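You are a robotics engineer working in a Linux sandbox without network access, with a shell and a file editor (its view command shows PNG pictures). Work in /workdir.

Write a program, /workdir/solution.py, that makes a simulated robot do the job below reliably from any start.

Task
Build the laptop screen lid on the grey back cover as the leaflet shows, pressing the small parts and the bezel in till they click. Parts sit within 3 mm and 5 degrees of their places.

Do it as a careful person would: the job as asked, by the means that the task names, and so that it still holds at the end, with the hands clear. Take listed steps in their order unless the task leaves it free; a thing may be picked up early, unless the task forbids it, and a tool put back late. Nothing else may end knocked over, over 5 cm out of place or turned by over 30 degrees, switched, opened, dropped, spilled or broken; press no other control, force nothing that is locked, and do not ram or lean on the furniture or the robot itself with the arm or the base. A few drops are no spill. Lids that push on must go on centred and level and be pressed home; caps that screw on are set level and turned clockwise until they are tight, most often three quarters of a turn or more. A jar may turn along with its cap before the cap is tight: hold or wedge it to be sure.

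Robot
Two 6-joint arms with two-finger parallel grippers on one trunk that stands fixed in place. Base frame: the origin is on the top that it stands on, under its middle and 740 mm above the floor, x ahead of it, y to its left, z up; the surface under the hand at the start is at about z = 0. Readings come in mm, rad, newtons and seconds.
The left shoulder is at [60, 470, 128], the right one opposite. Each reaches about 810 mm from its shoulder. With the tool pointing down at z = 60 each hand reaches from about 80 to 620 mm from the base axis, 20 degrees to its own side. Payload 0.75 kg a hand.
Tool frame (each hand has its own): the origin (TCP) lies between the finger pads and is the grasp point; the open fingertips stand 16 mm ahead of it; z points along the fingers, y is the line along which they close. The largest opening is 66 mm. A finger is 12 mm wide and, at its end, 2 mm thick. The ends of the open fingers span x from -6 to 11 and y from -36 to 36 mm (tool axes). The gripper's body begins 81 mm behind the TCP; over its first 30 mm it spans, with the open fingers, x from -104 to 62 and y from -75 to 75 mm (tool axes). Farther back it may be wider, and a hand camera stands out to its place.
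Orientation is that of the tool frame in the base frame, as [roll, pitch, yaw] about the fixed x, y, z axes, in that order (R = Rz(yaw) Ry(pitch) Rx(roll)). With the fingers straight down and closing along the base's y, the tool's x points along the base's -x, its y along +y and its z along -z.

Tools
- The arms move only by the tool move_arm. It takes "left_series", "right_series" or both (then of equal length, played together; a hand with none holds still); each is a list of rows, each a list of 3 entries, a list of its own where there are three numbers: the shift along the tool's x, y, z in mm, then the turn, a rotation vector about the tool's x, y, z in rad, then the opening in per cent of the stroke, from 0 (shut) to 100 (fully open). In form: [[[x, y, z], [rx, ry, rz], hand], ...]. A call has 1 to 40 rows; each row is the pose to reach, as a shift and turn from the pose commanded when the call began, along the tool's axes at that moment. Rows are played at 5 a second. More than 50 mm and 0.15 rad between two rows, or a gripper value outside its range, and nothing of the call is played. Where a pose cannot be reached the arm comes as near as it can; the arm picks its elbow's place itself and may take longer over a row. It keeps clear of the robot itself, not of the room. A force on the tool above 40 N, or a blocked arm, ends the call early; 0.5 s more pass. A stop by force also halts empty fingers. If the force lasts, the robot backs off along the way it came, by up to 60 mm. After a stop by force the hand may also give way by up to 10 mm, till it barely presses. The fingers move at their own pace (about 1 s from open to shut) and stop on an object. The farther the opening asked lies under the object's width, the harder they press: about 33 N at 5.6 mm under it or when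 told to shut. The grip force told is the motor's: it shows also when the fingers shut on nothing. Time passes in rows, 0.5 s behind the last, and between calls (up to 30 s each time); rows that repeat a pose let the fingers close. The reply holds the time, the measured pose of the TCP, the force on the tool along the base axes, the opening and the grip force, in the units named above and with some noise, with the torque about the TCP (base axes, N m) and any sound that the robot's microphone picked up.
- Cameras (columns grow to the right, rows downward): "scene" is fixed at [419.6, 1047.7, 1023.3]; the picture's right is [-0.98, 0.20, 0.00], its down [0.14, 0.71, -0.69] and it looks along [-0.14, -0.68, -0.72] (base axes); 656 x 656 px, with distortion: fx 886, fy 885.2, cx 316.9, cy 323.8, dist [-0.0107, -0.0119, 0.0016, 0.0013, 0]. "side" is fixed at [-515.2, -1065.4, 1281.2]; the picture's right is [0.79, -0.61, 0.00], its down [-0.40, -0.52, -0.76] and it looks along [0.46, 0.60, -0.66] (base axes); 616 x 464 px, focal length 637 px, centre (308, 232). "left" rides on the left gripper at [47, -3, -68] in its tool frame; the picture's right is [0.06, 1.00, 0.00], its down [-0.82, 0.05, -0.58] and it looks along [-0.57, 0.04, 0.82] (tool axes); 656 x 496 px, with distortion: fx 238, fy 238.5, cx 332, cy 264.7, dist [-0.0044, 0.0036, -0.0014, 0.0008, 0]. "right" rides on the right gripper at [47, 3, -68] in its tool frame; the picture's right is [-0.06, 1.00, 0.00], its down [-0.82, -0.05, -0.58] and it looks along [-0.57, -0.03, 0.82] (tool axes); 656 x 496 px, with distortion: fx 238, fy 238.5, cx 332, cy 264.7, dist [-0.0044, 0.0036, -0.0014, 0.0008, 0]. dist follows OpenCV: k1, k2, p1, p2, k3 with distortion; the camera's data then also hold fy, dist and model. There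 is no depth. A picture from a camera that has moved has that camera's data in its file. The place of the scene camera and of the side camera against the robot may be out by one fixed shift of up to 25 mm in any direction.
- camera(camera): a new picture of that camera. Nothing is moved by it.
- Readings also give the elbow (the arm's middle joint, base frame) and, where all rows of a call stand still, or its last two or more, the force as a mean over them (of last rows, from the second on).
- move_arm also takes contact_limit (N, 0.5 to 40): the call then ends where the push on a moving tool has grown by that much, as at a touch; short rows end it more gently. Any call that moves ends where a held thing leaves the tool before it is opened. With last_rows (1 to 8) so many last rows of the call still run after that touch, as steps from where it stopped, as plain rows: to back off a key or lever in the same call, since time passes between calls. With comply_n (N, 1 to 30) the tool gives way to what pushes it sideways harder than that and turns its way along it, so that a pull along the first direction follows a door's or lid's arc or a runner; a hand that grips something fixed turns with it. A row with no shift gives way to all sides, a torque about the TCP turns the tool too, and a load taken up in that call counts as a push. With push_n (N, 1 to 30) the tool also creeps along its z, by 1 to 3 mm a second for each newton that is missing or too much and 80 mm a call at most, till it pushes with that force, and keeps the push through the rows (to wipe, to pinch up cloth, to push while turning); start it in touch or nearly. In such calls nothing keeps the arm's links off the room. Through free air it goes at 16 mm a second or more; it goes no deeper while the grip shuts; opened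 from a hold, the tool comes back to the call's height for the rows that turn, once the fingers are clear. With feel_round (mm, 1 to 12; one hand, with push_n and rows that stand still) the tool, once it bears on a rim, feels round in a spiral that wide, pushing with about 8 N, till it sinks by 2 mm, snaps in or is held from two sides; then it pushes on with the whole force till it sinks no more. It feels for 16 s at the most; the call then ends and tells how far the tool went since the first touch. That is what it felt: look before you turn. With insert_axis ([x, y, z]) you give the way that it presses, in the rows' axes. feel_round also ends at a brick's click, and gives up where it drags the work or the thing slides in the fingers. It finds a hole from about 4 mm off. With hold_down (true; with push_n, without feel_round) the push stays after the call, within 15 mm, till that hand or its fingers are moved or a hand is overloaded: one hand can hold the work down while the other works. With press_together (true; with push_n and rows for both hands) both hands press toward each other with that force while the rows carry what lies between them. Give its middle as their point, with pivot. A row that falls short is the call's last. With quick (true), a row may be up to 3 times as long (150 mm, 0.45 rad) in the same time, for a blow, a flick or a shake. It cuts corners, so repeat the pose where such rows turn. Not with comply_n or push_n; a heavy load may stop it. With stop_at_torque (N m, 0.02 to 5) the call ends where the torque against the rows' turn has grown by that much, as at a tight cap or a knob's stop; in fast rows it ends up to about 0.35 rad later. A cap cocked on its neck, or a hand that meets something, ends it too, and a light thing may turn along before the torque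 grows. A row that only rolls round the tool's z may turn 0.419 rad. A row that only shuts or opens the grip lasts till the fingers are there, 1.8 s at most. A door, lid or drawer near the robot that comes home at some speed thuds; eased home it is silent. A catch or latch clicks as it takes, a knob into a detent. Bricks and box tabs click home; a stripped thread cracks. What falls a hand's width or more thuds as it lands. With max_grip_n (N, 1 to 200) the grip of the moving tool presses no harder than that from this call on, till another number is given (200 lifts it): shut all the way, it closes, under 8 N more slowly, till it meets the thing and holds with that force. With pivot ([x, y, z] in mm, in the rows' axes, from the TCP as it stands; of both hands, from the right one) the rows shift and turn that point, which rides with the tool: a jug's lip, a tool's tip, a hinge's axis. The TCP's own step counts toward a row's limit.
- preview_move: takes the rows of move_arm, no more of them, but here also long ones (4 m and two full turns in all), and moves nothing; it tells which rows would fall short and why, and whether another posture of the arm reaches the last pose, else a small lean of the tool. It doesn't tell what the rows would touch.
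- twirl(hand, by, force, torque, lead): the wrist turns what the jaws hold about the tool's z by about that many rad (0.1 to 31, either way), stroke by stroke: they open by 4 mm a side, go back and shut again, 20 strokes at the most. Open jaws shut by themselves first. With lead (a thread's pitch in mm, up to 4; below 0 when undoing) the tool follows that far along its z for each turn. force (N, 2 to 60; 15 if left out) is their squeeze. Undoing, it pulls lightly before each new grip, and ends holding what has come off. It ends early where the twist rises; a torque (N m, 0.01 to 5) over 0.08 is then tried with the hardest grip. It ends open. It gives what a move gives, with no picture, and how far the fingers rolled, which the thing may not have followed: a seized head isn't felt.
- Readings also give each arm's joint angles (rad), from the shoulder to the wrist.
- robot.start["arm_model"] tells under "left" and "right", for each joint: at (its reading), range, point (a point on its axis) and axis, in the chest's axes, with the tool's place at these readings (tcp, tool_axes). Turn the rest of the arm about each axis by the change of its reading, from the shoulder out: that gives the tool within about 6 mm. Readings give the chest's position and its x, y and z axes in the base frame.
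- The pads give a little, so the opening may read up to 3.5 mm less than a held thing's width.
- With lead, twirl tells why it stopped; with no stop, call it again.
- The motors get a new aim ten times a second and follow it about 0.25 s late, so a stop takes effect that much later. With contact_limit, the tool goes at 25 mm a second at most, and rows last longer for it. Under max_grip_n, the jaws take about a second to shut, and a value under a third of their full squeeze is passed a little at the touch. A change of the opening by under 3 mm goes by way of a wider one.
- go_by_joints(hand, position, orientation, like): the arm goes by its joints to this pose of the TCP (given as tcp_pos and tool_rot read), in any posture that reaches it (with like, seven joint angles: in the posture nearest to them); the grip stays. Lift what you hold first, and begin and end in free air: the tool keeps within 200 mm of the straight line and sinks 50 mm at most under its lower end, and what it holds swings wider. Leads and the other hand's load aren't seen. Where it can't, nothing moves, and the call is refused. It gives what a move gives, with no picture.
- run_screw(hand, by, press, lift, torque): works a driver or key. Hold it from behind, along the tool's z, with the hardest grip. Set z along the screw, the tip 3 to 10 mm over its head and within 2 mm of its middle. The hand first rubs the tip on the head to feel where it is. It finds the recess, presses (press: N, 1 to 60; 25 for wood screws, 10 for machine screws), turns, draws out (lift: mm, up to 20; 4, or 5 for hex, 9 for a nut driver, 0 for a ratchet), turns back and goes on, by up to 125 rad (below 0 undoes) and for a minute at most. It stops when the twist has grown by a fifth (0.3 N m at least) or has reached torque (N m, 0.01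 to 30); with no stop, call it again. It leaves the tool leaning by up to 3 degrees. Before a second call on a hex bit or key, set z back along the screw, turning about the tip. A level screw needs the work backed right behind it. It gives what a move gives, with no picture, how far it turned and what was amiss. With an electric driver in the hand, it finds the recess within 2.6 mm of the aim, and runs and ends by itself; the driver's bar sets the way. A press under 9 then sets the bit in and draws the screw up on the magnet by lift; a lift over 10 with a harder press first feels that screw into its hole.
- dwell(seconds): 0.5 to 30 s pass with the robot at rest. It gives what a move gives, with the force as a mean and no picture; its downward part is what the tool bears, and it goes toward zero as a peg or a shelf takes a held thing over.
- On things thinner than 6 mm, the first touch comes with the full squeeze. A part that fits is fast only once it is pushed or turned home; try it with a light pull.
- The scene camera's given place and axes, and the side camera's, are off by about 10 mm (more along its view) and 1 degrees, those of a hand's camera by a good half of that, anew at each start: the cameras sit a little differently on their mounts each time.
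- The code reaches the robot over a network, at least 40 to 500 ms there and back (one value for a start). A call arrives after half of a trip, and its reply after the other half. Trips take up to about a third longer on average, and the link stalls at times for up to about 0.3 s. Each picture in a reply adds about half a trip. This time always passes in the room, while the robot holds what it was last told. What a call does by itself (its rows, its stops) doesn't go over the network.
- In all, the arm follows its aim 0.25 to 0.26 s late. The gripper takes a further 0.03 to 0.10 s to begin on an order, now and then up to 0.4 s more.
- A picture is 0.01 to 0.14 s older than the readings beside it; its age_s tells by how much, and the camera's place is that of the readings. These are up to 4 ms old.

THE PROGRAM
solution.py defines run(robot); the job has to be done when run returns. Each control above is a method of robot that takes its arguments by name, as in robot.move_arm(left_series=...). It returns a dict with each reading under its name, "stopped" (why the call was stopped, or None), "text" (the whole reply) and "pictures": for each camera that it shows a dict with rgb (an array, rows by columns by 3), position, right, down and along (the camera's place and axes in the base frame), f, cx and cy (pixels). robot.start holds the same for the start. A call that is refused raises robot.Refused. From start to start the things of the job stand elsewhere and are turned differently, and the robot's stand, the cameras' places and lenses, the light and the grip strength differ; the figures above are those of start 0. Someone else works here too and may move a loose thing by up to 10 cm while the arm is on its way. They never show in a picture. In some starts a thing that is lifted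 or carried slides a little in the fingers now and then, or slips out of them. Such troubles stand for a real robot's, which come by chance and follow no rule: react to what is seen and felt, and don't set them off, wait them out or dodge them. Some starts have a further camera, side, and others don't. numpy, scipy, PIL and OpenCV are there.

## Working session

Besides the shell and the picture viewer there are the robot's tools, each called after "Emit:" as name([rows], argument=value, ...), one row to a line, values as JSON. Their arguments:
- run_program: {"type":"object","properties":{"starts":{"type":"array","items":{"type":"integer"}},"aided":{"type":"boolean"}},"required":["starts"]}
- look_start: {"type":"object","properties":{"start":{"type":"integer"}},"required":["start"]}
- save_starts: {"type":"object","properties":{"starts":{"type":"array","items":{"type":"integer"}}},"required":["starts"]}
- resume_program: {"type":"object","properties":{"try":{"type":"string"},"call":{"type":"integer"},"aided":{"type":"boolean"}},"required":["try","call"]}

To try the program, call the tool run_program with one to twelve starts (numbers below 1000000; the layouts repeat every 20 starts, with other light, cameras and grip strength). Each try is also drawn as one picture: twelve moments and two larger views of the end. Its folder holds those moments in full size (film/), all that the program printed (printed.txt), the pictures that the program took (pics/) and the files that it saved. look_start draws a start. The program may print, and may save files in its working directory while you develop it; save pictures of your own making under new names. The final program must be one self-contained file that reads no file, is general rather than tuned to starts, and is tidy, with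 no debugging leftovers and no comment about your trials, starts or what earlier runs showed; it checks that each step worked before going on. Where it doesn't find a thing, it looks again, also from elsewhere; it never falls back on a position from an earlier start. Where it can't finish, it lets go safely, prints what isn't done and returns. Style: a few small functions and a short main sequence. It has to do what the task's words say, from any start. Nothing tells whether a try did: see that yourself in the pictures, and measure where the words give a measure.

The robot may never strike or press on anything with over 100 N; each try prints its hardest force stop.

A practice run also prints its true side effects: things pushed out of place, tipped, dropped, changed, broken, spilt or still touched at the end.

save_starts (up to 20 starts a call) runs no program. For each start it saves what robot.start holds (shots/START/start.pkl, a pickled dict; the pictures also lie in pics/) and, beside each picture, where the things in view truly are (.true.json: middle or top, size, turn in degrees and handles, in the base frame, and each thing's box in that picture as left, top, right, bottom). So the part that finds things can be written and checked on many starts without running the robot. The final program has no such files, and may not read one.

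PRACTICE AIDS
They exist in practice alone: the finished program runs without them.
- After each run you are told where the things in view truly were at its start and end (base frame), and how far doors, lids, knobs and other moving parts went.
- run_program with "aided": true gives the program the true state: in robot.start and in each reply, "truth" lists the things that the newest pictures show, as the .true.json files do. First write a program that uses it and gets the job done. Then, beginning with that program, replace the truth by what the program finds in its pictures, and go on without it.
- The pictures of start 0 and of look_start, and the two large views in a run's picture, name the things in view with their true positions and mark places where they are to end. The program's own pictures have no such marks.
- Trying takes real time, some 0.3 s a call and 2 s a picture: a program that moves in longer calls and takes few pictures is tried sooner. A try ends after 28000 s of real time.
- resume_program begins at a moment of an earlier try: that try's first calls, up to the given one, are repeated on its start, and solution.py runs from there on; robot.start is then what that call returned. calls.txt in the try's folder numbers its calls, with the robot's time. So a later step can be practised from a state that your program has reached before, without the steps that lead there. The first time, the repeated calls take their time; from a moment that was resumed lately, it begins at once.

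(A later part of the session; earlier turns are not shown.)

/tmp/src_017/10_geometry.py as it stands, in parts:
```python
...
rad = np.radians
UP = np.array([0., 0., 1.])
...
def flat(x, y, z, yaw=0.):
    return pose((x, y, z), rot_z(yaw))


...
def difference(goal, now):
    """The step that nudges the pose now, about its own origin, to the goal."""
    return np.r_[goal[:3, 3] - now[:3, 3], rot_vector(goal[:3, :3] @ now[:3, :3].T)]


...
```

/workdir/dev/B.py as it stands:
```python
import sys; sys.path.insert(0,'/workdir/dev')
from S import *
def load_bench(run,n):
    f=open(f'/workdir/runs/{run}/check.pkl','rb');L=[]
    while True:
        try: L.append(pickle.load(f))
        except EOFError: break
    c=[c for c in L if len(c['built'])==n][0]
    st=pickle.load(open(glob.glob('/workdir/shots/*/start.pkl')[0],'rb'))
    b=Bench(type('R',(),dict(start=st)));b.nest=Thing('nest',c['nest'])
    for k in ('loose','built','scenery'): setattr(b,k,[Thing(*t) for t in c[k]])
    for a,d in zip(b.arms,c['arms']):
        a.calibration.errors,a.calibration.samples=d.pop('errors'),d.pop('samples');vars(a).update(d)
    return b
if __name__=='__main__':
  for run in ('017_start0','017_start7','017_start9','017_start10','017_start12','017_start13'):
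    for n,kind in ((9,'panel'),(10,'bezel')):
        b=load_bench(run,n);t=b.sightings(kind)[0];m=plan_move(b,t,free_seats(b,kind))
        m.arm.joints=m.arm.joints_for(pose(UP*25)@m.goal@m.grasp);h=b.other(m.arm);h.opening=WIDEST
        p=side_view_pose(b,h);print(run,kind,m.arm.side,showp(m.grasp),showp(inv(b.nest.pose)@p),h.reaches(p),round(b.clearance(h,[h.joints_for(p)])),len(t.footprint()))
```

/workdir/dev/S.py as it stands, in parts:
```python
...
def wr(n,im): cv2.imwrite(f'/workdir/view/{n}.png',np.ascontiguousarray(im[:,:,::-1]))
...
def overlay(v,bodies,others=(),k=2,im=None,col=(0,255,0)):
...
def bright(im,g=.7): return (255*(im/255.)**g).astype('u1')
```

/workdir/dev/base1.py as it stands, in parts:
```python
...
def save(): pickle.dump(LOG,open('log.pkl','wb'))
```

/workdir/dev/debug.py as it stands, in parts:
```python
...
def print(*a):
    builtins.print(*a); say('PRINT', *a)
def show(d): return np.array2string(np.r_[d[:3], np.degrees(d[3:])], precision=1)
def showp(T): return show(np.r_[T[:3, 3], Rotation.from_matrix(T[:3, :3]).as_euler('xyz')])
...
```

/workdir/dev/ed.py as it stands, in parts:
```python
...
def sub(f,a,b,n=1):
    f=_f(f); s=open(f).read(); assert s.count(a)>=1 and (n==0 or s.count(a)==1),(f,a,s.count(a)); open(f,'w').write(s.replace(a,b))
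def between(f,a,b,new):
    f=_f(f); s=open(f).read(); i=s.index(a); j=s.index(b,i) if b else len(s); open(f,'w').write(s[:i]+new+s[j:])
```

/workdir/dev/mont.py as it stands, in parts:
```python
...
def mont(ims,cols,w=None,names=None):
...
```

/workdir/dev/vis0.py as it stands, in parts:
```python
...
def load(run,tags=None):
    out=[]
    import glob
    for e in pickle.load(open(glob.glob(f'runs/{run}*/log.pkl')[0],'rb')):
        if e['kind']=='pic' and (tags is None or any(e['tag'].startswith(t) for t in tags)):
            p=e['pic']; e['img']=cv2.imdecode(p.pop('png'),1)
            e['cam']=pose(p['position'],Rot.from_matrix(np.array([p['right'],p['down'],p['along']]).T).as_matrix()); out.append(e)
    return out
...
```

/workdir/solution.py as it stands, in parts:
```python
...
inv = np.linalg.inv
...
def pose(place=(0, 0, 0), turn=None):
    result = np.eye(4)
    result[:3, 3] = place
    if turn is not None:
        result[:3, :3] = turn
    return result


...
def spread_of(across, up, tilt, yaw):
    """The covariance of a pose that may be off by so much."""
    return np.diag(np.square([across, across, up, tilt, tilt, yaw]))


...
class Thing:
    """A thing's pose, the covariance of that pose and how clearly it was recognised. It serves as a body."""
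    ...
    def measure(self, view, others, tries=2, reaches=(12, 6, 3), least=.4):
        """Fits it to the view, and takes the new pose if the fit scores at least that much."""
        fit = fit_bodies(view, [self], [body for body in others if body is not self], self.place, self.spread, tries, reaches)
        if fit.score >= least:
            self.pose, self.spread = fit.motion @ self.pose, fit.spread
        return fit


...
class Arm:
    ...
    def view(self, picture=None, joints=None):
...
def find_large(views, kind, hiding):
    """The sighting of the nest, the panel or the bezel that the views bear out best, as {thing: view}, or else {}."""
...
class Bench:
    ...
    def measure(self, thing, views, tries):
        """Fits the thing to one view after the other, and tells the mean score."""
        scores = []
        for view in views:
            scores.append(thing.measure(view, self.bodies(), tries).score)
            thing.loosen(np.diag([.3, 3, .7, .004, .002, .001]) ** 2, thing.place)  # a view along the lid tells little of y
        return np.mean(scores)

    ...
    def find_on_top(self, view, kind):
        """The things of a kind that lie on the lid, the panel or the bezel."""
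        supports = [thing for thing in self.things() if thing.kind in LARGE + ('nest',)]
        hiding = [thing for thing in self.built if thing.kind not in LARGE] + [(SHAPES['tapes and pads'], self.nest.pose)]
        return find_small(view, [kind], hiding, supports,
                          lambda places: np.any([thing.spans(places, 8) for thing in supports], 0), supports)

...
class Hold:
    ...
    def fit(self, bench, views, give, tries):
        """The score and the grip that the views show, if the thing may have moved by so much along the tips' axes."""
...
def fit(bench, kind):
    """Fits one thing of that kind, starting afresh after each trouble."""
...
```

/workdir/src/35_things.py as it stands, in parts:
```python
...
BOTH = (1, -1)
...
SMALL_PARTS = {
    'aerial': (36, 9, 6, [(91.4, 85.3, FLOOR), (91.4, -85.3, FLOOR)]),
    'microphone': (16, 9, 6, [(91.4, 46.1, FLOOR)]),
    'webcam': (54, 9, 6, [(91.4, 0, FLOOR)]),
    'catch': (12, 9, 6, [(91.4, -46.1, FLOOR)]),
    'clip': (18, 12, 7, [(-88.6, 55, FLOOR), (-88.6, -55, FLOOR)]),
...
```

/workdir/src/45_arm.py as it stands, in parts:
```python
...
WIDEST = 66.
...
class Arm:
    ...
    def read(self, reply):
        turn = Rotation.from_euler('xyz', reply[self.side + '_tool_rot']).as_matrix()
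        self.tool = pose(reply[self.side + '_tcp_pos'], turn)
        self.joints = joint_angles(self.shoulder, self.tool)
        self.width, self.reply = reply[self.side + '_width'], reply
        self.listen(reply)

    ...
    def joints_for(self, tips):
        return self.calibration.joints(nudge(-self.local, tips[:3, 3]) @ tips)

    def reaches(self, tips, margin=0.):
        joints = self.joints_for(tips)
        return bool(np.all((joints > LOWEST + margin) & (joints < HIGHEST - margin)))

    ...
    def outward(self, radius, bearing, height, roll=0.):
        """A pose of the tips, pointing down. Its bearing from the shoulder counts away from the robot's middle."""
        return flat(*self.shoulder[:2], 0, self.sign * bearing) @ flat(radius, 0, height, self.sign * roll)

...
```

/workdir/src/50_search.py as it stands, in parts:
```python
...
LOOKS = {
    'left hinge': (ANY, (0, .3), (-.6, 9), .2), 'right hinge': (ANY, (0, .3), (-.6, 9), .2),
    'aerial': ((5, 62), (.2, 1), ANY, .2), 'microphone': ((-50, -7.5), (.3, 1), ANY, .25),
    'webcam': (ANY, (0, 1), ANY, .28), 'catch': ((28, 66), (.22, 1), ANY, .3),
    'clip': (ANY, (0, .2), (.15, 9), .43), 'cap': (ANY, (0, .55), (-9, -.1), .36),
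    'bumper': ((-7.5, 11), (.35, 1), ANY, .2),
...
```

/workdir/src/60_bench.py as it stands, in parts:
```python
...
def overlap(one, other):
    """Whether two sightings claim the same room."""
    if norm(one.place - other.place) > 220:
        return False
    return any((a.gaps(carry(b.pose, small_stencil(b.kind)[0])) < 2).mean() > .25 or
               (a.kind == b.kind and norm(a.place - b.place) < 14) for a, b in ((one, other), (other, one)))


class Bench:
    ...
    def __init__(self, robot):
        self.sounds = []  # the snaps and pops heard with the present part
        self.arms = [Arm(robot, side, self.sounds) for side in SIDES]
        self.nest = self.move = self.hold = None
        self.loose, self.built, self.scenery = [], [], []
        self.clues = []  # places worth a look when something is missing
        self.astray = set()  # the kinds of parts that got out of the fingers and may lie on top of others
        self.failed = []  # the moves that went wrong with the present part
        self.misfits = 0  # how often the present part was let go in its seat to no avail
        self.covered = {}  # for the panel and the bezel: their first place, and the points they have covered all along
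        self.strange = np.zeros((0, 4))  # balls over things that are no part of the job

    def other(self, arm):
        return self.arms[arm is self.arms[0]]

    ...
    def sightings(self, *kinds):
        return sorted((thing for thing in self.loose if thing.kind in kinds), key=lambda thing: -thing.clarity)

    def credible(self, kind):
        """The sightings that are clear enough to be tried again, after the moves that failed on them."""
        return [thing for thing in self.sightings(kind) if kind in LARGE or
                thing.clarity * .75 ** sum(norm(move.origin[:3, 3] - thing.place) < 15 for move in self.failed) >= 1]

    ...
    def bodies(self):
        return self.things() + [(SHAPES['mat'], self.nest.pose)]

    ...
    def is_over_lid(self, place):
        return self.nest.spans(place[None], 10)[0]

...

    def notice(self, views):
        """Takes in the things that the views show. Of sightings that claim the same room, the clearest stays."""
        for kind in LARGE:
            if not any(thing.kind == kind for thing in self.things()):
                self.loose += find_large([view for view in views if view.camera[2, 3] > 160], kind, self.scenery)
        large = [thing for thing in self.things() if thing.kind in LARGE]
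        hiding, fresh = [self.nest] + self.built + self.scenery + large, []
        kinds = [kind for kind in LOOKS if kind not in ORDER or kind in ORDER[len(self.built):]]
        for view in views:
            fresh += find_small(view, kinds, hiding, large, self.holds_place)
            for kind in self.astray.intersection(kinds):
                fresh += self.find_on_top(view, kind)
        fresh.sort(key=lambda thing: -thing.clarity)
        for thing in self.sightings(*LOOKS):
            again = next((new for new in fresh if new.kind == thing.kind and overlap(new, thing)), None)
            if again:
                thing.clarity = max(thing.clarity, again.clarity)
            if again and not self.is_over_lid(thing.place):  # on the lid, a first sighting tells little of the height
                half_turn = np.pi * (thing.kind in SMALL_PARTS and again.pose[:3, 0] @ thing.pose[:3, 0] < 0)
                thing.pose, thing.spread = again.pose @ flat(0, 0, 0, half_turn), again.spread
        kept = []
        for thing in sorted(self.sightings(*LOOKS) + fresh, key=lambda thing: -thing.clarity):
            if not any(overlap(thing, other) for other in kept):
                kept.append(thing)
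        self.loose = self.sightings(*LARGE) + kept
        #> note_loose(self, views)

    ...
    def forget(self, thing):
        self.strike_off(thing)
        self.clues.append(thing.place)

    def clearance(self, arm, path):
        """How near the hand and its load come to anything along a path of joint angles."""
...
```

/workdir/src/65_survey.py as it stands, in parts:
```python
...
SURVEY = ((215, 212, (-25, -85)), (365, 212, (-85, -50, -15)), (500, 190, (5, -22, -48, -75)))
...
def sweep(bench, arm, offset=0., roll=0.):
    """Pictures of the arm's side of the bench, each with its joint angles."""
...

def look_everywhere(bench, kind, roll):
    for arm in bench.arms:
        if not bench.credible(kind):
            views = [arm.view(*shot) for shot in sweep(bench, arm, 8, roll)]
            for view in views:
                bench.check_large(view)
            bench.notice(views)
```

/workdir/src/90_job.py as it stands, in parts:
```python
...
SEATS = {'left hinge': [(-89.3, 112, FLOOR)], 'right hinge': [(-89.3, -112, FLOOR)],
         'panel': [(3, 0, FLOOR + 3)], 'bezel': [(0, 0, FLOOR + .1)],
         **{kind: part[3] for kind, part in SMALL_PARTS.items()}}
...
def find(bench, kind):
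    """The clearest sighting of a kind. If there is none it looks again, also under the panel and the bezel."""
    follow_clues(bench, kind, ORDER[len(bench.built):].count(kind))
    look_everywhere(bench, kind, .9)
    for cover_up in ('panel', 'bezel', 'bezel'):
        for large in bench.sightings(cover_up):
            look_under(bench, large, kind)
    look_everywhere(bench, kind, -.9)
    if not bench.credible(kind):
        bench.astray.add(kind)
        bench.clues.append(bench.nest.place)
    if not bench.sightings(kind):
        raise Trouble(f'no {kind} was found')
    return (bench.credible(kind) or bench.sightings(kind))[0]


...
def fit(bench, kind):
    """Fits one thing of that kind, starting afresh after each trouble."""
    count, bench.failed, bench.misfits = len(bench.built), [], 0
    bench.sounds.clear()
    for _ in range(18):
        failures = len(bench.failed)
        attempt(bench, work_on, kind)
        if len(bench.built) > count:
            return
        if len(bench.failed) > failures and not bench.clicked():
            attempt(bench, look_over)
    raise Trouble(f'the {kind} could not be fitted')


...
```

View /workdir/view/v.png

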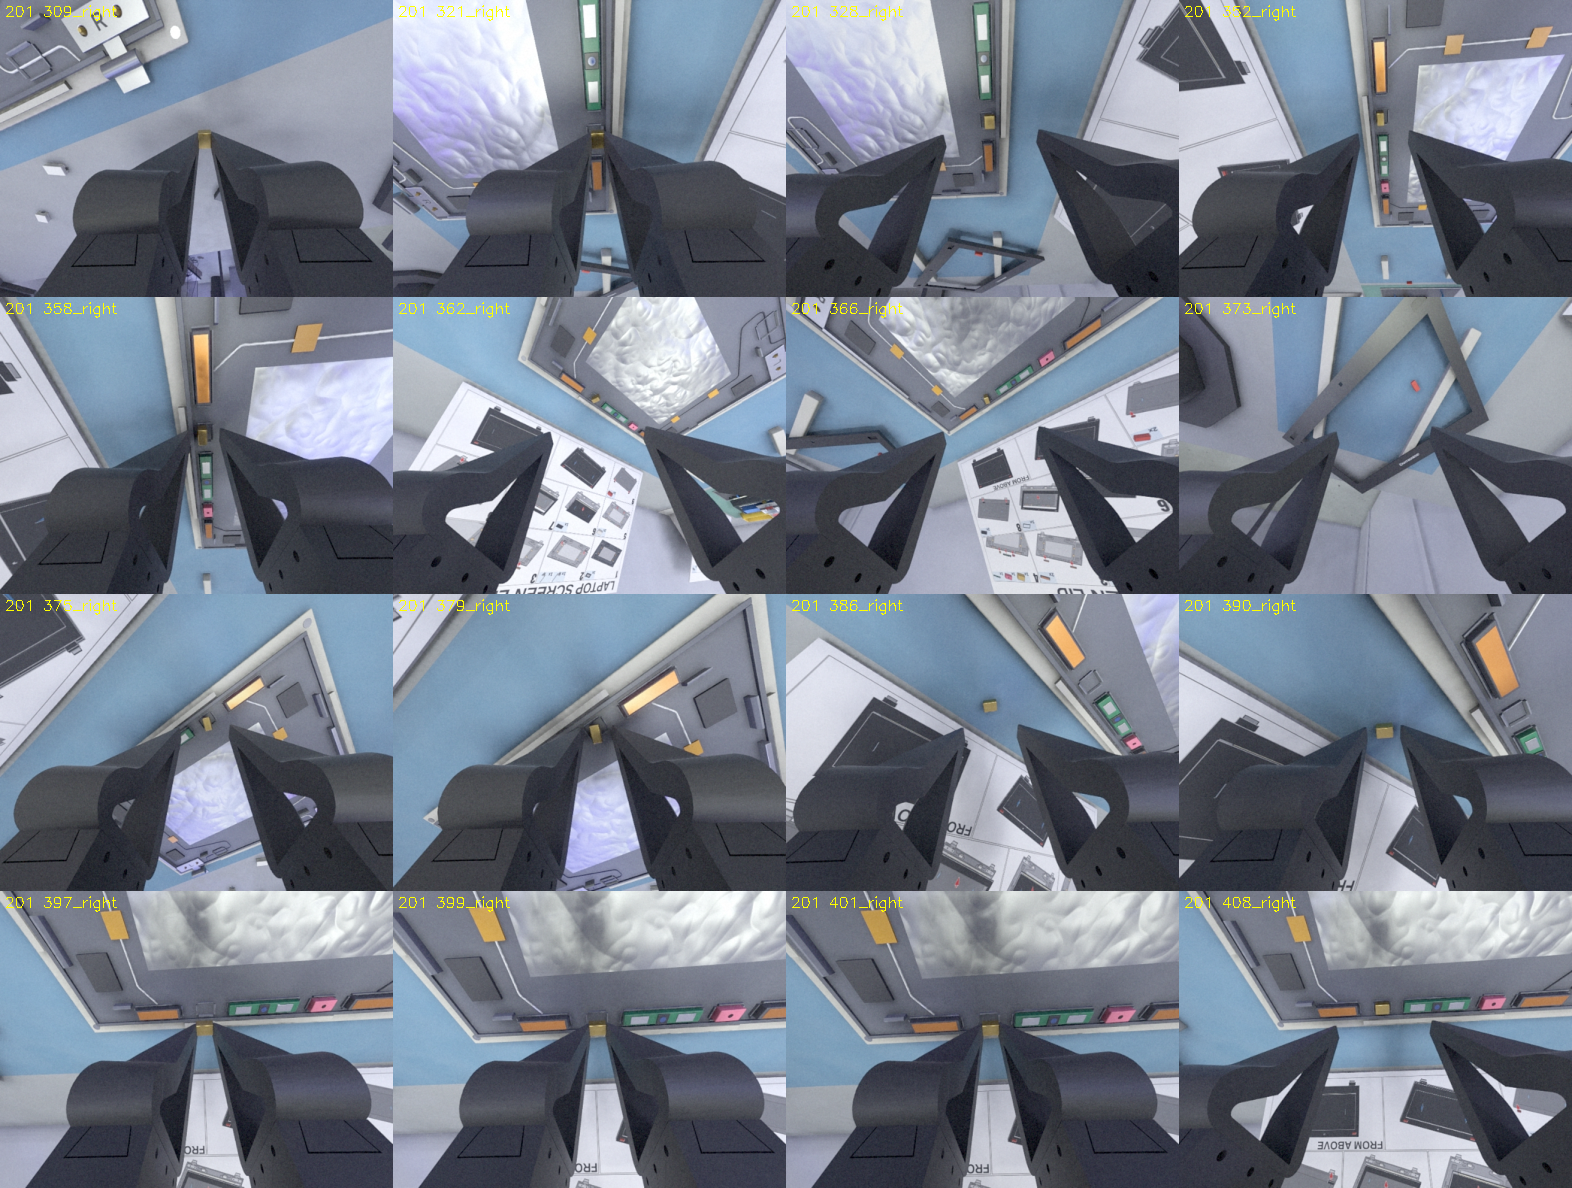

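```bash
cd /workdir; cmp solution.py dev/final_035.py | head -1; cp dev/final_035.py solution.py; cat dev/ed.py; cat runs/035_start207/pics/175_right.json | head -c 700
```

```text
solution.py dev/final_035.py differ: byte 15909, line 343
import glob
def _f(f): return glob.glob(f'/workdir/src/{f}*')[0] if '/' not in f else f
def sub(f,a,b,n=1):
    f=_f(f); s=open(f).read(); assert s.count(a)>=1 and (n==0 or s.count(a)==1),(f,a,s.count(a)); open(f,'w').write(s.replace(a,b))
def between(f,a,b,new):
    f=_f(f); s=open(f).read(); i=s.index(a); j=s.index(b,i) if b else len(s); open(f,'w').write(s[:i]+new+s[j:])
{"position": [325.3, -188.7, 240.3], "right": [-0.6316, 0.7733, 0.0562], "down": [0.6484, 0.487, 0.5851], "along": [0.4251, 0.406, -0.809], "f": 238.0, "cx": 332.0, "cy": 264.7, "fy": 238.5, "dist": [-0.0044, 0.0036, -0.0014, 0.0008, 0], "model": "radial", "age_s": 0.048}
```

```bash
cd /workdir/dev && cmp ../solution.py final_035.py; cat > ontop.py <<'PY'
"replays find_on_top on pictures of an unaided run; cameras are found by the nest"
from B import *
def raw_view(run,n,b,width=66):
    f=glob.glob(f'/workdir/runs/{run}/pics/{n:03d}_*.png')[0];p=json.load(open(f[:-4]+'.json'));p['rgb']=cv2.imread(f)[:,:,::-1].copy()
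    arm=b.arms['right' in f];arm.width=width;v=arm.view(p);v.n=n
    cache=f'/workdir/dev/cam_{run}_{n}.npy'
    if os.path.exists(cache): v.camera=np.load(cache);return v
    v.camera=pose(p['position'],Rotation.from_matrix(np.array([p['right'],p['down'],p['along']]).T).as_matrix())
    nest=list(find_large([v],'nest',[]))
    if not nest:
        t=Thing('nest',b.nest.pose,spread_of(15,8,.05,.05));fit=t.measure(v,[],60,(30,16,8,4,3),0);nest=[t];print('fallback',fit.score,fit.support)
    nest=nest[0];nest.spread=spread_of(2,2,.01,.01);nest.measure(v,[],6)
    v.camera=b.nest.pose@inv(nest.pose)@v.camera;np.save(cache,v.camera);return v
if __name__=='__main__':
    b=load_bench('036_start207',1);b.loose=[];ims=[];names=[]
    for n in (175,193,195,197,202,204,206,218,221):
        v=raw_view('035_start207',n,b);L=b.find_on_top(v,'right hinge')
        print(n,[(showp(inv(b.nest.pose)@t.pose),round(t.clarity,2)) for t in L])
        im=bright(v.rgb.copy())
        for t in L: im=overlay(v,[tuple(t)],[],1,im)
        ims.append(im[:330]);names.append(str(n))
    wr('v',mont(ims,3,None,names))
PY
time python3 ontop.py
```

```text
175 [('[  65.6 -106.     9.3   -0.1   -0.    58.4]', np.float64(1.69))]
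193 [('[  67.5 -105.4    9.3   -0.     0.1   58. ]', np.float64(1.1))]
195 []
197 []
202 [('[ 74.2 -86.8   9.   -0.    0.   54.8]', np.float64(1.21))]
204 [('[  62.6 -100.1    8.9   -0.     0.    53.9]', np.float64(1.33)), ('[ 32.9 -77.8   9.3  -0.   -0.   90. ]', np.float64(1.06))]
206 [('[  64.5 -102.7    9.4   -0.     0.    56.1]', np.float64(1.77)), ('[ 74.1 -89.9   8.9  -0.   -0.   56.9]', np.float64(1.02))]
218 [('[ 76.7 -87.6   8.9   0.   -0.   59.8]', np.float64(1.02))]
221 [('[ 64.1 -99.5   9.2  -0.    0.   55.6]', np.float64(2.08)), ('[ 73.3 -86.3   8.9  -0.   -0.   55.7]', np.float64(1.31))]
real	0m16.702s
user	0m20.695s
sys	0m0.352s
```

```bash
cd /workdir/dev && cat > ontop2.py <<'PY'
from ontop import *
b=load_bench('036_start207',1);keep=b.sightings('panel','bezel');b.astray={'right hinge'}
rng=np.random.default_rng(1)
for n,w in ((162,66),(164,52),(175,66),(177,52),(185,52),(193,66),(199,52),(206,66),(208,52),(216,52)):
    for k in range(3):
        v=raw_view('035_start207',n,b,w);b.loose=list(keep)
        if k: v.camera=pose(rng.normal(size=3)*1.)@v.camera
        b.notice([v])
        print(n,k,[(showp(inv(b.nest.pose)@t.pose),float(round(t.clarity,2))) for t in b.sightings('right hinge')])
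PY
time python3 ontop2.py
```

```text
162 0 [('[ 147.6 -136.7   -0.2   -0.    -0.    92. ]', 3.04), ('[  77.4 -137.1    5.6    0.     0.    90.1]', 1.0)]
162 1 [('[ 148.  -135.8   -0.2   -0.    -0.    91.9]', 3.24)]
162 2 [('[ 146.3 -135.7   -0.2   -0.    -0.    91.9]', 3.29)]
fallback 0.6545456603304128 345.6995809882901
164 0 [('[ 148.1 -136.     0.2   -0.1   -0.    92. ]', 2.85)]
164 1 [('[ 147.6 -135.4    0.4   -0.1   -0.1   92. ]', 2.81)]
164 2 [('[ 148.4 -135.9    0.5   -0.1   -0.1   92. ]', 2.67)]
175 0 [('[  65.6 -106.     9.3   -0.1   -0.    58.4]', 1.69)]
175 1 [('[  64.7 -106.2    9.3   -0.1   -0.    58.4]', 1.6)]
175 2 [('[  66.1 -105.9    9.2   -0.1   -0.    58.4]', 1.59)]
177 0 []
177 1 []
177 2 []
185 0 [('[ 84.7 -58.6   5.7   0.    0.   90.2]', 1.38)]
185 1 [('[  58.5 -105.6    9.     0.     0.    54.3]', 1.17)]
185 2 []
193 0 [('[  67.5 -105.4    9.3   -0.     0.1   58. ]', 1.1)]
193 1 [('[  69.6 -106.4    9.2   -0.     0.1   58. ]', 1.13)]
193 2 [('[  71.4 -106.2    9.2   -0.     0.1   59. ]', 1.01)]
fallback 0.7244082287918063 232.07677643638695
199 0 []
199 1 []
199 2 []
206 0 [('[  63.5 -103.1   23.9   -0.    -0.    55. ]', 1.25)]
206 1 [('[  63.5 -104.1   23.9   -0.    -0.    55. ]', 1.25)]
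206 2 [('[  63.7 -102.9   23.5   -0.    -0.    55. ]', 1.42)]
208 0 []
208 1 []
208 2 []
216 0 []
216 1 []
216 2 []
real	1m13.106s
user	1m18.733s
sys	0m0.486s
```

```bash
cd /workdir && python3 - <<'PY'
import sys; sys.path.insert(0,'dev')
from ed import *
between('60',"        for thing in self.sightings(*LOOKS):\n            again = next(","        kept = []","""        for thing in self.sightings(*LOOKS):
            again = next((new for new in fresh if new.kind == thing.kind and overlap(new, thing)), None)
            if again:
                self.confirm(thing, again)
""")
sub('60',"    def notice(self, views):",'''    def confirm(self, thing, again):
        """Takes in a new sighting of a thing. On the lid that tells little of the height, so it only counts if it agrees."""
        alike = again.pose[:3, 0] @ thing.pose[:3, 0]
        reversed_ends = thing.kind in SMALL_PARTS and alike < 0
        if not self.is_over_lid(thing.place):
            thing.pose, thing.spread = again.pose @ flat(0, 0, 0, np.pi * reversed_ends), again.spread
        elif (-alike if reversed_ends else alike) < np.cos(rad(14)):
            return
        thing.clarity = max(thing.clarity, again.clarity)

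    def notice(self, views):''')
sub('60',"        self.covered = {}","        self.searches = 0  # how often the whole bench was searched for it in vain\n        self.covered = {}")
sub('65',"""def look_everywhere(bench, kind, roll):
    for arm in bench.arms:
        if not bench.credible(kind):
            views = [arm.view(*shot) for shot in sweep(bench, arm, 8, roll)]
""",'''def look_everywhere(bench, kind, sign):
    """Looks over the whole bench with the hands rolled to one side, from other places after each search in vain."""
    offset, roll = (8, 16, 2)[bench.searches % 3], sign * (.9 - .2 * bench.searches)
    for arm in bench.arms:
        if not bench.credible(kind):
            views = [arm.view(*shot) for shot in sweep(bench, arm, offset, roll)]
''')
sub('90',"look_everywhere(bench, kind, .9)","look_everywhere(bench, kind, 1)")
sub('90',"look_everywhere(bench, kind, -.9)","look_everywhere(bench, kind, -1)")
sub('90',"""    if not bench.sightings(kind):
        raise Trouble""","""    if not bench.sightings(kind):
        bench.searches += 1
        raise Trouble""")
sub('90',"count, bench.failed, bench.misfits = len(bench.built), [], 0","count, bench.failed, bench.misfits, bench.searches = len(bench.built), [], 0, 0")
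sub('90',"""            return
        if len(bench.failed) > failures""","""            return
        if bench.searches > 3:
            break
        if len(bench.failed) > failures""")
PY
cd dev && cat > ontop3.py <<'PY'
from ontop import *
b=load_bench('036_start207',1);b.loose=b.sightings('panel','bezel');b.astray={'right hinge'}
sh=lambda:[(showp(inv(b.nest.pose)@t.pose),float(round(t.clarity,2))) for t in b.sightings('right hinge')]
b.notice([raw_view('035_start207',162,b)]);print(sh());b.forget(b.sightings('right hinge')[0])
b.notice([raw_view('035_start207',175,b)]);print(sh())
for run in ('036_start213','036_start214','036_start216','036_start219'):
  b=load_bench(run,2)
  for n in range(4):
    off,roll=(8,16,2)[n%3],.9-.2*n;C=[]
    for arm in b.arms:
        o=b.other(arm);o.joints=o.joints_for(o.outward(215,0,200));arm.opening=WIDEST
        for s in BOTH:
            for r,h,bs in SURVEY:
                for x in bs:
                    p=arm.outward(r,rad(x+off),h,s*roll);C.append((round(b.clearance(arm,[arm.joints_for(p)])),arm.reaches(p)))
    print(run,n,min(C),all(c[1] for c in C),end=' | ')
  print()
PY
python3 ontop3.py; cd ..
```

```text
[('[ 147.6 -136.7   -0.2   -0.    -0.    92. ]', 3.04), ('[  77.4 -137.1    5.6    0.     0.    90.1]', 1.0)]
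[('[  65.6 -106.     9.3   -0.1   -0.    58.4]', 1.69), ('[  77.4 -137.1    5.6    0.     0.    90.1]', 1.0)]
036_start213 0 (44, False) False | 036_start213 1 (38, True) False | 036_start213 2 (43, False) False | 036_start213 3 (39, False) False | 
036_start214 0 (93, True) True | 036_start214 1 (103, True) True | 036_start214 2 (99, True) True | 036_start214 3 (95, True) True | 
036_start216 0 (49, True) True | 036_start216 1 (53, True) True | 036_start216 2 (61, True) True | 036_start216 3 (48, True) True | 
036_start219 0 (92, True) True | 036_start219 1 (109, True) True | 036_start219 2 (100, True) True | 036_start219 3 (96, True) True | 
```

```bash
cd /workdir && python3 - <<'PY'
import cv2,numpy as np
ims=[]
for n in (305,309,313,321,328,330,341,352,358,379):
    im=cv2.imread(f'runs/035_start201/pics/{n}_right.png')[160:270,290:390];im=(255*(im/255)**.65).astype('u1');im=cv2.resize(im,None,fx=3,fy=3,interpolation=cv2.INTER_CUBIC)
    cv2.putText(im,str(n),(4,16),0,.5,(0,255,255),1);ims.append(im)
cv2.imwrite('view/v.png',np.vstack([np.hstack(ims[:5]),np.hstack(ims[5:])]))
PY
cat runs/0{18,19,22,24,25,28,34,35,36}_*/printed.txt | sed -E 's/row [0-9]+//; s/(left|right) (arm|hand)/arm/g' | cut -c1-90 | sort | uniq -c | sort -rn | grep -v "not where" | head -40
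```

```text
     35 the arm was stopped: stopped in  (arm): the held thing left the tool; the commanded pose i
     18 no bumper was found
     17 the arm refused a move: 121.21212121212122 is not a number from 0 to 100
     12 no clip was found
      8 no right hinge was found
      6 the bumper did not click
      6 the arm was stopped: out of reach
      5 the clip is not in the fingers as it should be
      4 the bezel did not click
      3 the lid does not show as it should
      3 the fingers met something over the right hinge
      3 the fingers did not get down beside the bumper
      2 the webcam does not sit in its seat
      2 the panel is no longer between the fingers
      2 the panel could not be lined up
      2 the microphone did not click
      2 the fingers did not get down beside the left hinge
      2 the catch is not in the fingers as it should be
      2 the cap did not click
      2 the bumper is not in the fingers as it should be
      2 the arm was stopped: stopped in  (arm): the force on the tool passed its limit at 42 N (th
      2 the aerial is no longer between the fingers
      1 the webcam stands proud of its seat
      1 the webcam could not be fitted
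      1 the right hinge is not in the fingers as it should be
      1 the right hinge does not sit in its seat
      1 the panel does not sit in its seat
      1 the left hinge is not in the fingers as it should be
      1 the fingers met something over the webcam
      1 the fingers did not get down beside the webcam
      1 the fingers did not get down beside the bezel
      1 the fingers did not get down beside the aerial
      1 the clip did not click
      1 the catch did not click
      1 the cap does not sit in its seat
      1 the bumper could not be fitted
      1 the bezel stands proud of its seat
      1 the bezel is not in the fingers as it should be
      1 the bezel does not sit in its seat
      1 the bezel could not be lined up
```

View /workdir/view/v.png

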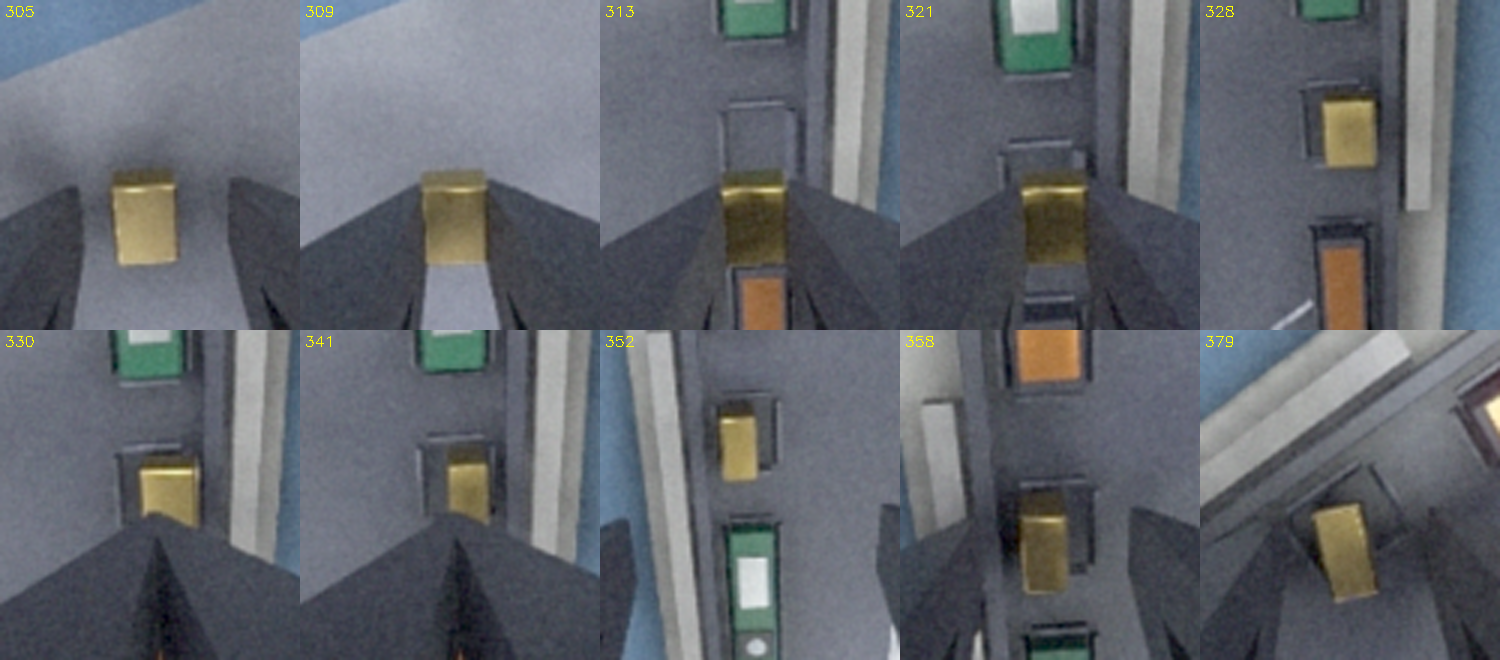

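```bash
cd /workdir && cat > dev/sits.py <<'PY'
import glob,re,numpy as np,collections,pickle
R=[]
for f in sorted(sum([glob.glob(f'runs/{b}_*/out.txt') for b in '018 019 022 024 025 028 034 036'.split()],[])):
    L=open(f).read().split('\n');bal=0
    for i,l in enumerate(L):
        if '=====' in l: bal=0
        for h in re.findall('heard: (.*)',l): bal+=h.count('snap')-h.count('pop')
        m=re.search(r'SITS (aerial|microphone|webcam|catch|clip|cap|bumper) ([\d.]+) \[(.*?)\]',l)
        if not m: continue
        s=re.search(r'see \w+ (\d+) ([\d.]+)/\d+ \[(.*?)\]',L[i-1]);t=re.search(r'TRUE \w+ \[(.*?)\] tilt (\d+) \[(.*?)\] est-true \[(.*?)\] cover (.*)',L[i+1])
        if not(s and t): continue
        c=re.findall(r'-?[\d.]+',t[5]);c=np.array(c[:2],float) if c else np.zeros(2)
        off=np.array(m[3].split(),float)[:2]-np.array(t[4].split(),float)[:2]-c
        rest='\n'.join(L[i+1:]).split('=====')[0].split('== move')[0]
        R.append(dict(run=f.split('/')[1],n=int(s[1]),kind=m[1],clicked=bal>0,seat=float(m[2]),score=float(s[2]),d=np.array(s[3].split(),float),off=off,tilt=int(t[2]),z=t[3],pokes=rest.count('poke'),trouble='PRINT' in rest))
pickle.dump(R,open('dev/sits.pkl','wb'))
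np.set_printoptions(suppress=True,precision=1)
for k in 'aerial microphone webcam catch clip cap bumper'.split():
    A=[r for r in R if r['kind']==k];U=[r for r in A if not r['clicked']]
    e=np.array([abs(r['d'][:2]) for r in A if r['clicked'] or not r['trouble']])
    print(k,len(A),'unclicked',len(U),'trouble',sum(r['trouble'] for r in U),'|d| of good p50/90/98',np.percentile(e,[50,90,98],axis=0).T.ravel())
for r in R:
    if not r['clicked'] and (r['trouble'] or r['tilt']>3 or r['pokes']>4) : print(r['run'][1:3],r['run'][9:],r['n'],r['kind'],r['seat'],r['score'],r['d'][[0,1,2,5]],'true',r['off'],r['tilt'],r['z'],r['pokes'],'T'*r['trouble'])
PY
python3 dev/sits.py
```

```text
aerial 166 unclicked 134 trouble 0 |d| of good p50/90/98 [0.2 0.6 0.8 1.1 1.6 1.9]
microphone 85 unclicked 79 trouble 2 |d| of good p50/90/98 [0.1 0.3 0.4 0.3 0.7 0.8]
webcam 85 unclicked 65 trouble 3 |d| of good p50/90/98 [0.6 8.1 8.5 0.4 1.3 1.9]
catch 82 unclicked 62 trouble 0 |d| of good p50/90/98 [0.2 0.4 0.5 0.4 0.9 1.2]
clip 163 unclicked 38 trouble 0 |d| of good p50/90/98 [0.5 0.7 0.8 0.3 1.  1.2]
cap 165 unclicked 11 trouble 4 |d| of good p50/90/98 [0.4 0.8 1.  0.1 0.4 0.6]
bumper 165 unclicked 134 trouble 4 |d| of good p50/90/98 [0.2 0.4 0.7 0.2 0.6 1. ]
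19 63 455 cap 0.32 0.27 [ 4.5 -1.7  0.7  7. ] true [ 1.2 -2. ] 6 17.0, 27.0 12 T
19 63 509 cap 0.82 0.84 [ 0.1  0.2  0.2 -0. ] true [-0.8  0. ] 0 12.0, 20.0 12 T
19 63 560 cap 0.55 0.57 [0.7 1.8 0.8 1.4] true [0.2 1. ] 15 12.0, 27.0 0 
19 68 472 bumper 0.88 0.9 [ 1.1 -1.1  0.2  0.7] true [ 1. -2.] 1 18.0, 26.0 8 T
19 68 522 bumper 0.72 0.65 [ 0.1 -1.6  0.2  1.8] true [ 0. -4.] 18 14.0, 26.0 8 T
19 76 497 bumper 0.83 0.88 [ 0.3 -0.4 -0.1  1.7] true [-1. -1.] 10 16.0, 26.0 2 
22 82 224 webcam 0.32 0.54 [ 8.   0.3 -0.2  0.1] true [ 0.6 -0.6] 0 10.0, 17.0 0 T
22 91 494 cap 0.7 0.76 [-0.3  0.4  0.6 -0.1] true [0.7 1. ] 0 12.0, 20.0 12 
24 117 353 microphone 0.75 0.79 [ 0.4 -1.8  0.3 -0.4] true [ 0.6 -2.1] 3 10.0, 17.0 8 T
24 117 392 microphone 0.61 0.68 [ 0.5 -3.6  0.3  0.9] true [ 0.6 -3.1] 9 9.0, 18.0 8 T
24 93 476 cap 0.45 0.8 [ 1.6  4.5  0.2 -2.2] true [0.9 4.9] 24 8.0, 27.0 0 T
24 93 499 cap 0.41 0.63 [-2.1 -1.7  0.3 10.8] true [-1.3  0.1] 19 10.0, 27.0 0 
25 109 593 cap 0.65 0.68 [-0.3  0.3 -1.   0.1] true [-0.3  0. ] 0 12.0, 20.0 12 
25 114 250 webcam 0.41 0.43 [ 0.8  0.6  0.3 -1.5] true [-0.4 -1. ] 0 9.0, 15.0 4 T
25 115 173 aerial 0.65 0.66 [-0.6 -2.8 -0.9 -1.5] true [-1.4 -2.7] 3 9.0, 18.0 8 
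28 129 480 cap 0.65 0.67 [-0.3  0.3 -0.8  0.3] true [0.7 0. ] 0 12.0, 20.0 29 T
34 127 238 webcam 0.38 0.61 [ 8.3  0.4 -0.1 -0.1] true [0.6 0. ] 0 10.0, 17.0 0 T
34 131 495 cap 0.73 0.76 [-0.1  0.2  0.5 -0.1] true [-0.3  0. ] 0 12.0, 20.0 6 
34 156 518 bumper 0.77 0.81 [-0.2 -0.6  0.1  1.6] true [ 0. -2.] 10 16.0, 26.0 3 
34 157 544 bumper 0.8 0.9 [-0.3  2.5 -0.2 -0.1] true [-1.  1.] 17 14.0, 26.0 6 
36 216 528 bumper 0.86 0.88 [-0.2 -0.1 -0.   1.1] true [0. 0.] 90 15.0, 22.0 8 T
36 216 569 bumper 0.77 0.78 [-0.3 -0.1  0.2  0.2] true [1. 1.] 90 15.0, 22.0 8 T
36 235 547 cap 0.63 0.65 [-0.4 -0.6 -0.8  0.3] true [-0.3 -1. ] 0 12.0, 20.0 6 
```

```bash
cd /workdir && python3 - <<'PY'
import pickle,numpy as np
np.set_printoptions(suppress=True,precision=1)
R=pickle.load(open('dev/sits.pkl','rb'))
for r in R:
    d=abs(r['d'][:2]).max()
    if not r['clicked'] and ((1.4<d<6 and r['score']>.5) or (r['score']>max(r['seat']+.2,.58)) or (abs(r['d'][5])>4 and r['score']>.55)):
        print(r['run'][1:3],r['run'][9:],r['n'],r['kind'],r['seat'],r['score'],r['d'][[0,1,2,5]],'true',r['off'],r['tilt'],r['z'],r['pokes'],'T'*r['trouble'])
print('clicked far',[(r['kind'],r['seat'],r['score'],round(abs(r['d'][:2]).max(),1)) for r in R if r['clicked'] and r['score']>max(r['seat']+.2,.55)])
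print('webcam seat scores',np.percentile([r['seat'] for r in R if r['kind']=='webcam'],[5,25,50,75,95]),np.percentile([r['score'] for r in R if r['kind']=='webcam' and r['d'][0]>6],[5,50,95,100]))
PY
cd dev; cat > sits2.py <<'PY'
from ontop import *
for run,n,kind,nb,src in (('035_start201',328,'catch',6,'036_start201'),):
    b=load_bench(src,nb);v=raw_view(run,n,b);goal=b.nest.pose@pose(SEATS[kind][0])
    t=Thing(kind,pose(UP*.7)@goal,spread_of(.8,.7,.01,.025));print(t.measure(v,b.bodies(),3,(6,3),0).score,show(difference(t.pose,goal)))
    t=Thing(kind,pose(UP*.7)@goal,spread_of(3,1,.04,.25));print(t.measure(v,b.bodies(),16,least=0).score,show(difference(t.pose,goal)))
PY
python3 sits2.py
```

```text
19 63 560 cap 0.55 0.57 [0.7 1.8 0.8 1.4] true [0.2 1. ] 15 12.0, 27.0 0 
19 64 157 aerial 0.68 0.68 [-0.1  1.6  0.4 -0.1] true [0.6 0.3] 0 10.0, 17.0 2 
19 68 163 aerial 0.7 0.71 [ 0.   1.5  0.8 -0.4] true [0.6 0.3] 0 10.0, 17.0 1 
19 68 522 bumper 0.72 0.65 [ 0.1 -1.6  0.2  1.8] true [ 0. -4.] 18 14.0, 26.0 8 T
22 81 180 aerial 0.6 0.59 [-0.7  1.5 -0.2 -0.5] true [-0.4  0.3] 0 10.0, 17.0 2 
22 85 181 aerial 0.57 0.61 [ 0.6  1.5  1.3 -0.8] true [-0.4  0.3] 0 10.0, 17.0 1 
22 86 151 aerial 0.64 0.62 [ 0.8  1.9  0.8 -0.5] true [0.6 1.3] 0 9.0, 15.0 1 
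22 94 198 aerial 0.67 0.7 [-0.4  1.5  0.6 -0.4] true [-0.4  0.3] 0 10.0, 17.0 1 
22 97 173 aerial 0.68 0.72 [ 0.3  1.5  0.9 -0.4] true [0.6 1.3] 0 10.0, 17.0 1 
22 98 177 aerial 0.66 0.7 [ 0.8 -1.7  0.3 -0.2] true [-0.4 -1.3] 0 9.0, 15.0 1 
24 100 183 aerial 0.74 0.73 [-0.5  1.6  0.2 -0.3] true [-0.4 -0.7] 0 10.0, 17.0 1 
24 117 294 aerial 0.77 0.77 [-0.5  1.5  0.1 -0.5] true [-0.4 -0.7] 0 9.0, 15.0 2 
24 117 353 microphone 0.75 0.79 [ 0.4 -1.8  0.3 -0.4] true [ 0.6 -2.1] 3 10.0, 17.0 8 T
24 117 392 microphone 0.61 0.68 [ 0.5 -3.6  0.3  0.9] true [ 0.6 -3.1] 9 9.0, 18.0 8 T
24 93 476 cap 0.45 0.8 [ 1.6  4.5  0.2 -2.2] true [0.9 4.9] 24 8.0, 27.0 0 T
24 93 499 cap 0.41 0.63 [-2.1 -1.7  0.3 10.8] true [-1.3  0.1] 19 10.0, 27.0 0 
24 96 163 aerial 0.72 0.75 [-0.  -1.5  0.1  0.4] true [-0.4 -1.3] 0 10.0, 17.0 1 
24 99 159 aerial 0.67 0.68 [-0.1  1.7  0.  -0. ] true [-0.4  0.3] 0 10.0, 17.0 1 
25 102 131 aerial 0.77 0.77 [ 0.2 -1.5  0.2  0.1] true [ 0.6 -0.3] 0 10.0, 17.0 1 
25 104 151 aerial 0.7 0.65 [ 0.5  1.7  0.4 -0.2] true [0.6 1.3] 0 10.0, 17.0 1 
25 107 166 aerial 0.66 0.65 [ 0.4 -1.6  0.4 -0.4] true [-0.4 -0.3] 0 10.0, 17.0 2 
25 115 173 aerial 0.65 0.66 [-0.6 -2.8 -0.9 -1.5] true [-1.4 -2.7] 3 9.0, 18.0 8 
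28 122 129 aerial 0.63 0.71 [ 0.1 -2.1 -0.2 -0.3] true [ 0.6 -0.3] 0 10.0, 17.0 1 
28 122 157 aerial 0.71 0.73 [ 0.2  1.5  1.1 -0.1] true [-0.4  0.3] 0 10.0, 17.0 1 
28 134 272 webcam 0.39 0.58 [1.6 0.3 0.4 0. ] true [-0.4  0. ] 0 10.0, 17.0 1 
34 127 238 webcam 0.38 0.61 [ 8.3  0.4 -0.1 -0.1] true [0.6 0. ] 0 10.0, 17.0 0 T
34 130 183 aerial 0.71 0.7 [-0.5  1.7 -0.1 -0.1] true [-1.4 -0.7] 0 10.0, 17.0 2 
34 149 135 aerial 0.73 0.74 [ 0.2 -1.8 -0.1  0. ] true [ 0.6 -1.3] 0 9.0, 15.0 1 
34 156 152 aerial 0.7 0.7 [-0.3  1.6  0.9 -0.6] true [ 0.6 -0.7] 0 10.0, 17.0 2 
34 157 544 bumper 0.8 0.9 [-0.3  2.5 -0.2 -0.1] true [-1.  1.] 17 14.0, 26.0 6 
36 207 163 aerial 0.77 0.8 [-0.  -1.5  0.2 -0. ] true [ 0.6 -1.3] 0 10.0, 17.0 1 
36 218 143 aerial 0.5 0.59 [ 0.2  2.   0.6 -1. ] true [0.6 0.3] 0 10.0, 17.0 1 
36 219 181 aerial 0.75 0.74 [-0.6  1.6  0.3 -0.1] true [-0.4 -0.7] 0 10.0, 17.0 2 
clicked far [('cap', 0.46, 0.74, np.float64(0.9)), ('cap', 0.45, 0.66, np.float64(1.0)), ('cap', 0.48, 0.78, np.float64(0.9)), ('cap', 0.48, 0.71, np.float64(0.8))]
webcam seat scores [0.3 0.3 0.4 0.4 0.5] [0.5 0.5 0.6 0.6]
0.740427805280143 [ 2.2  0.3  0.7 -0.   0.1 -0.1]
0.7771999750635687 [ 2.3  0.2  0.8 -0.4  0.   0.1]
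```

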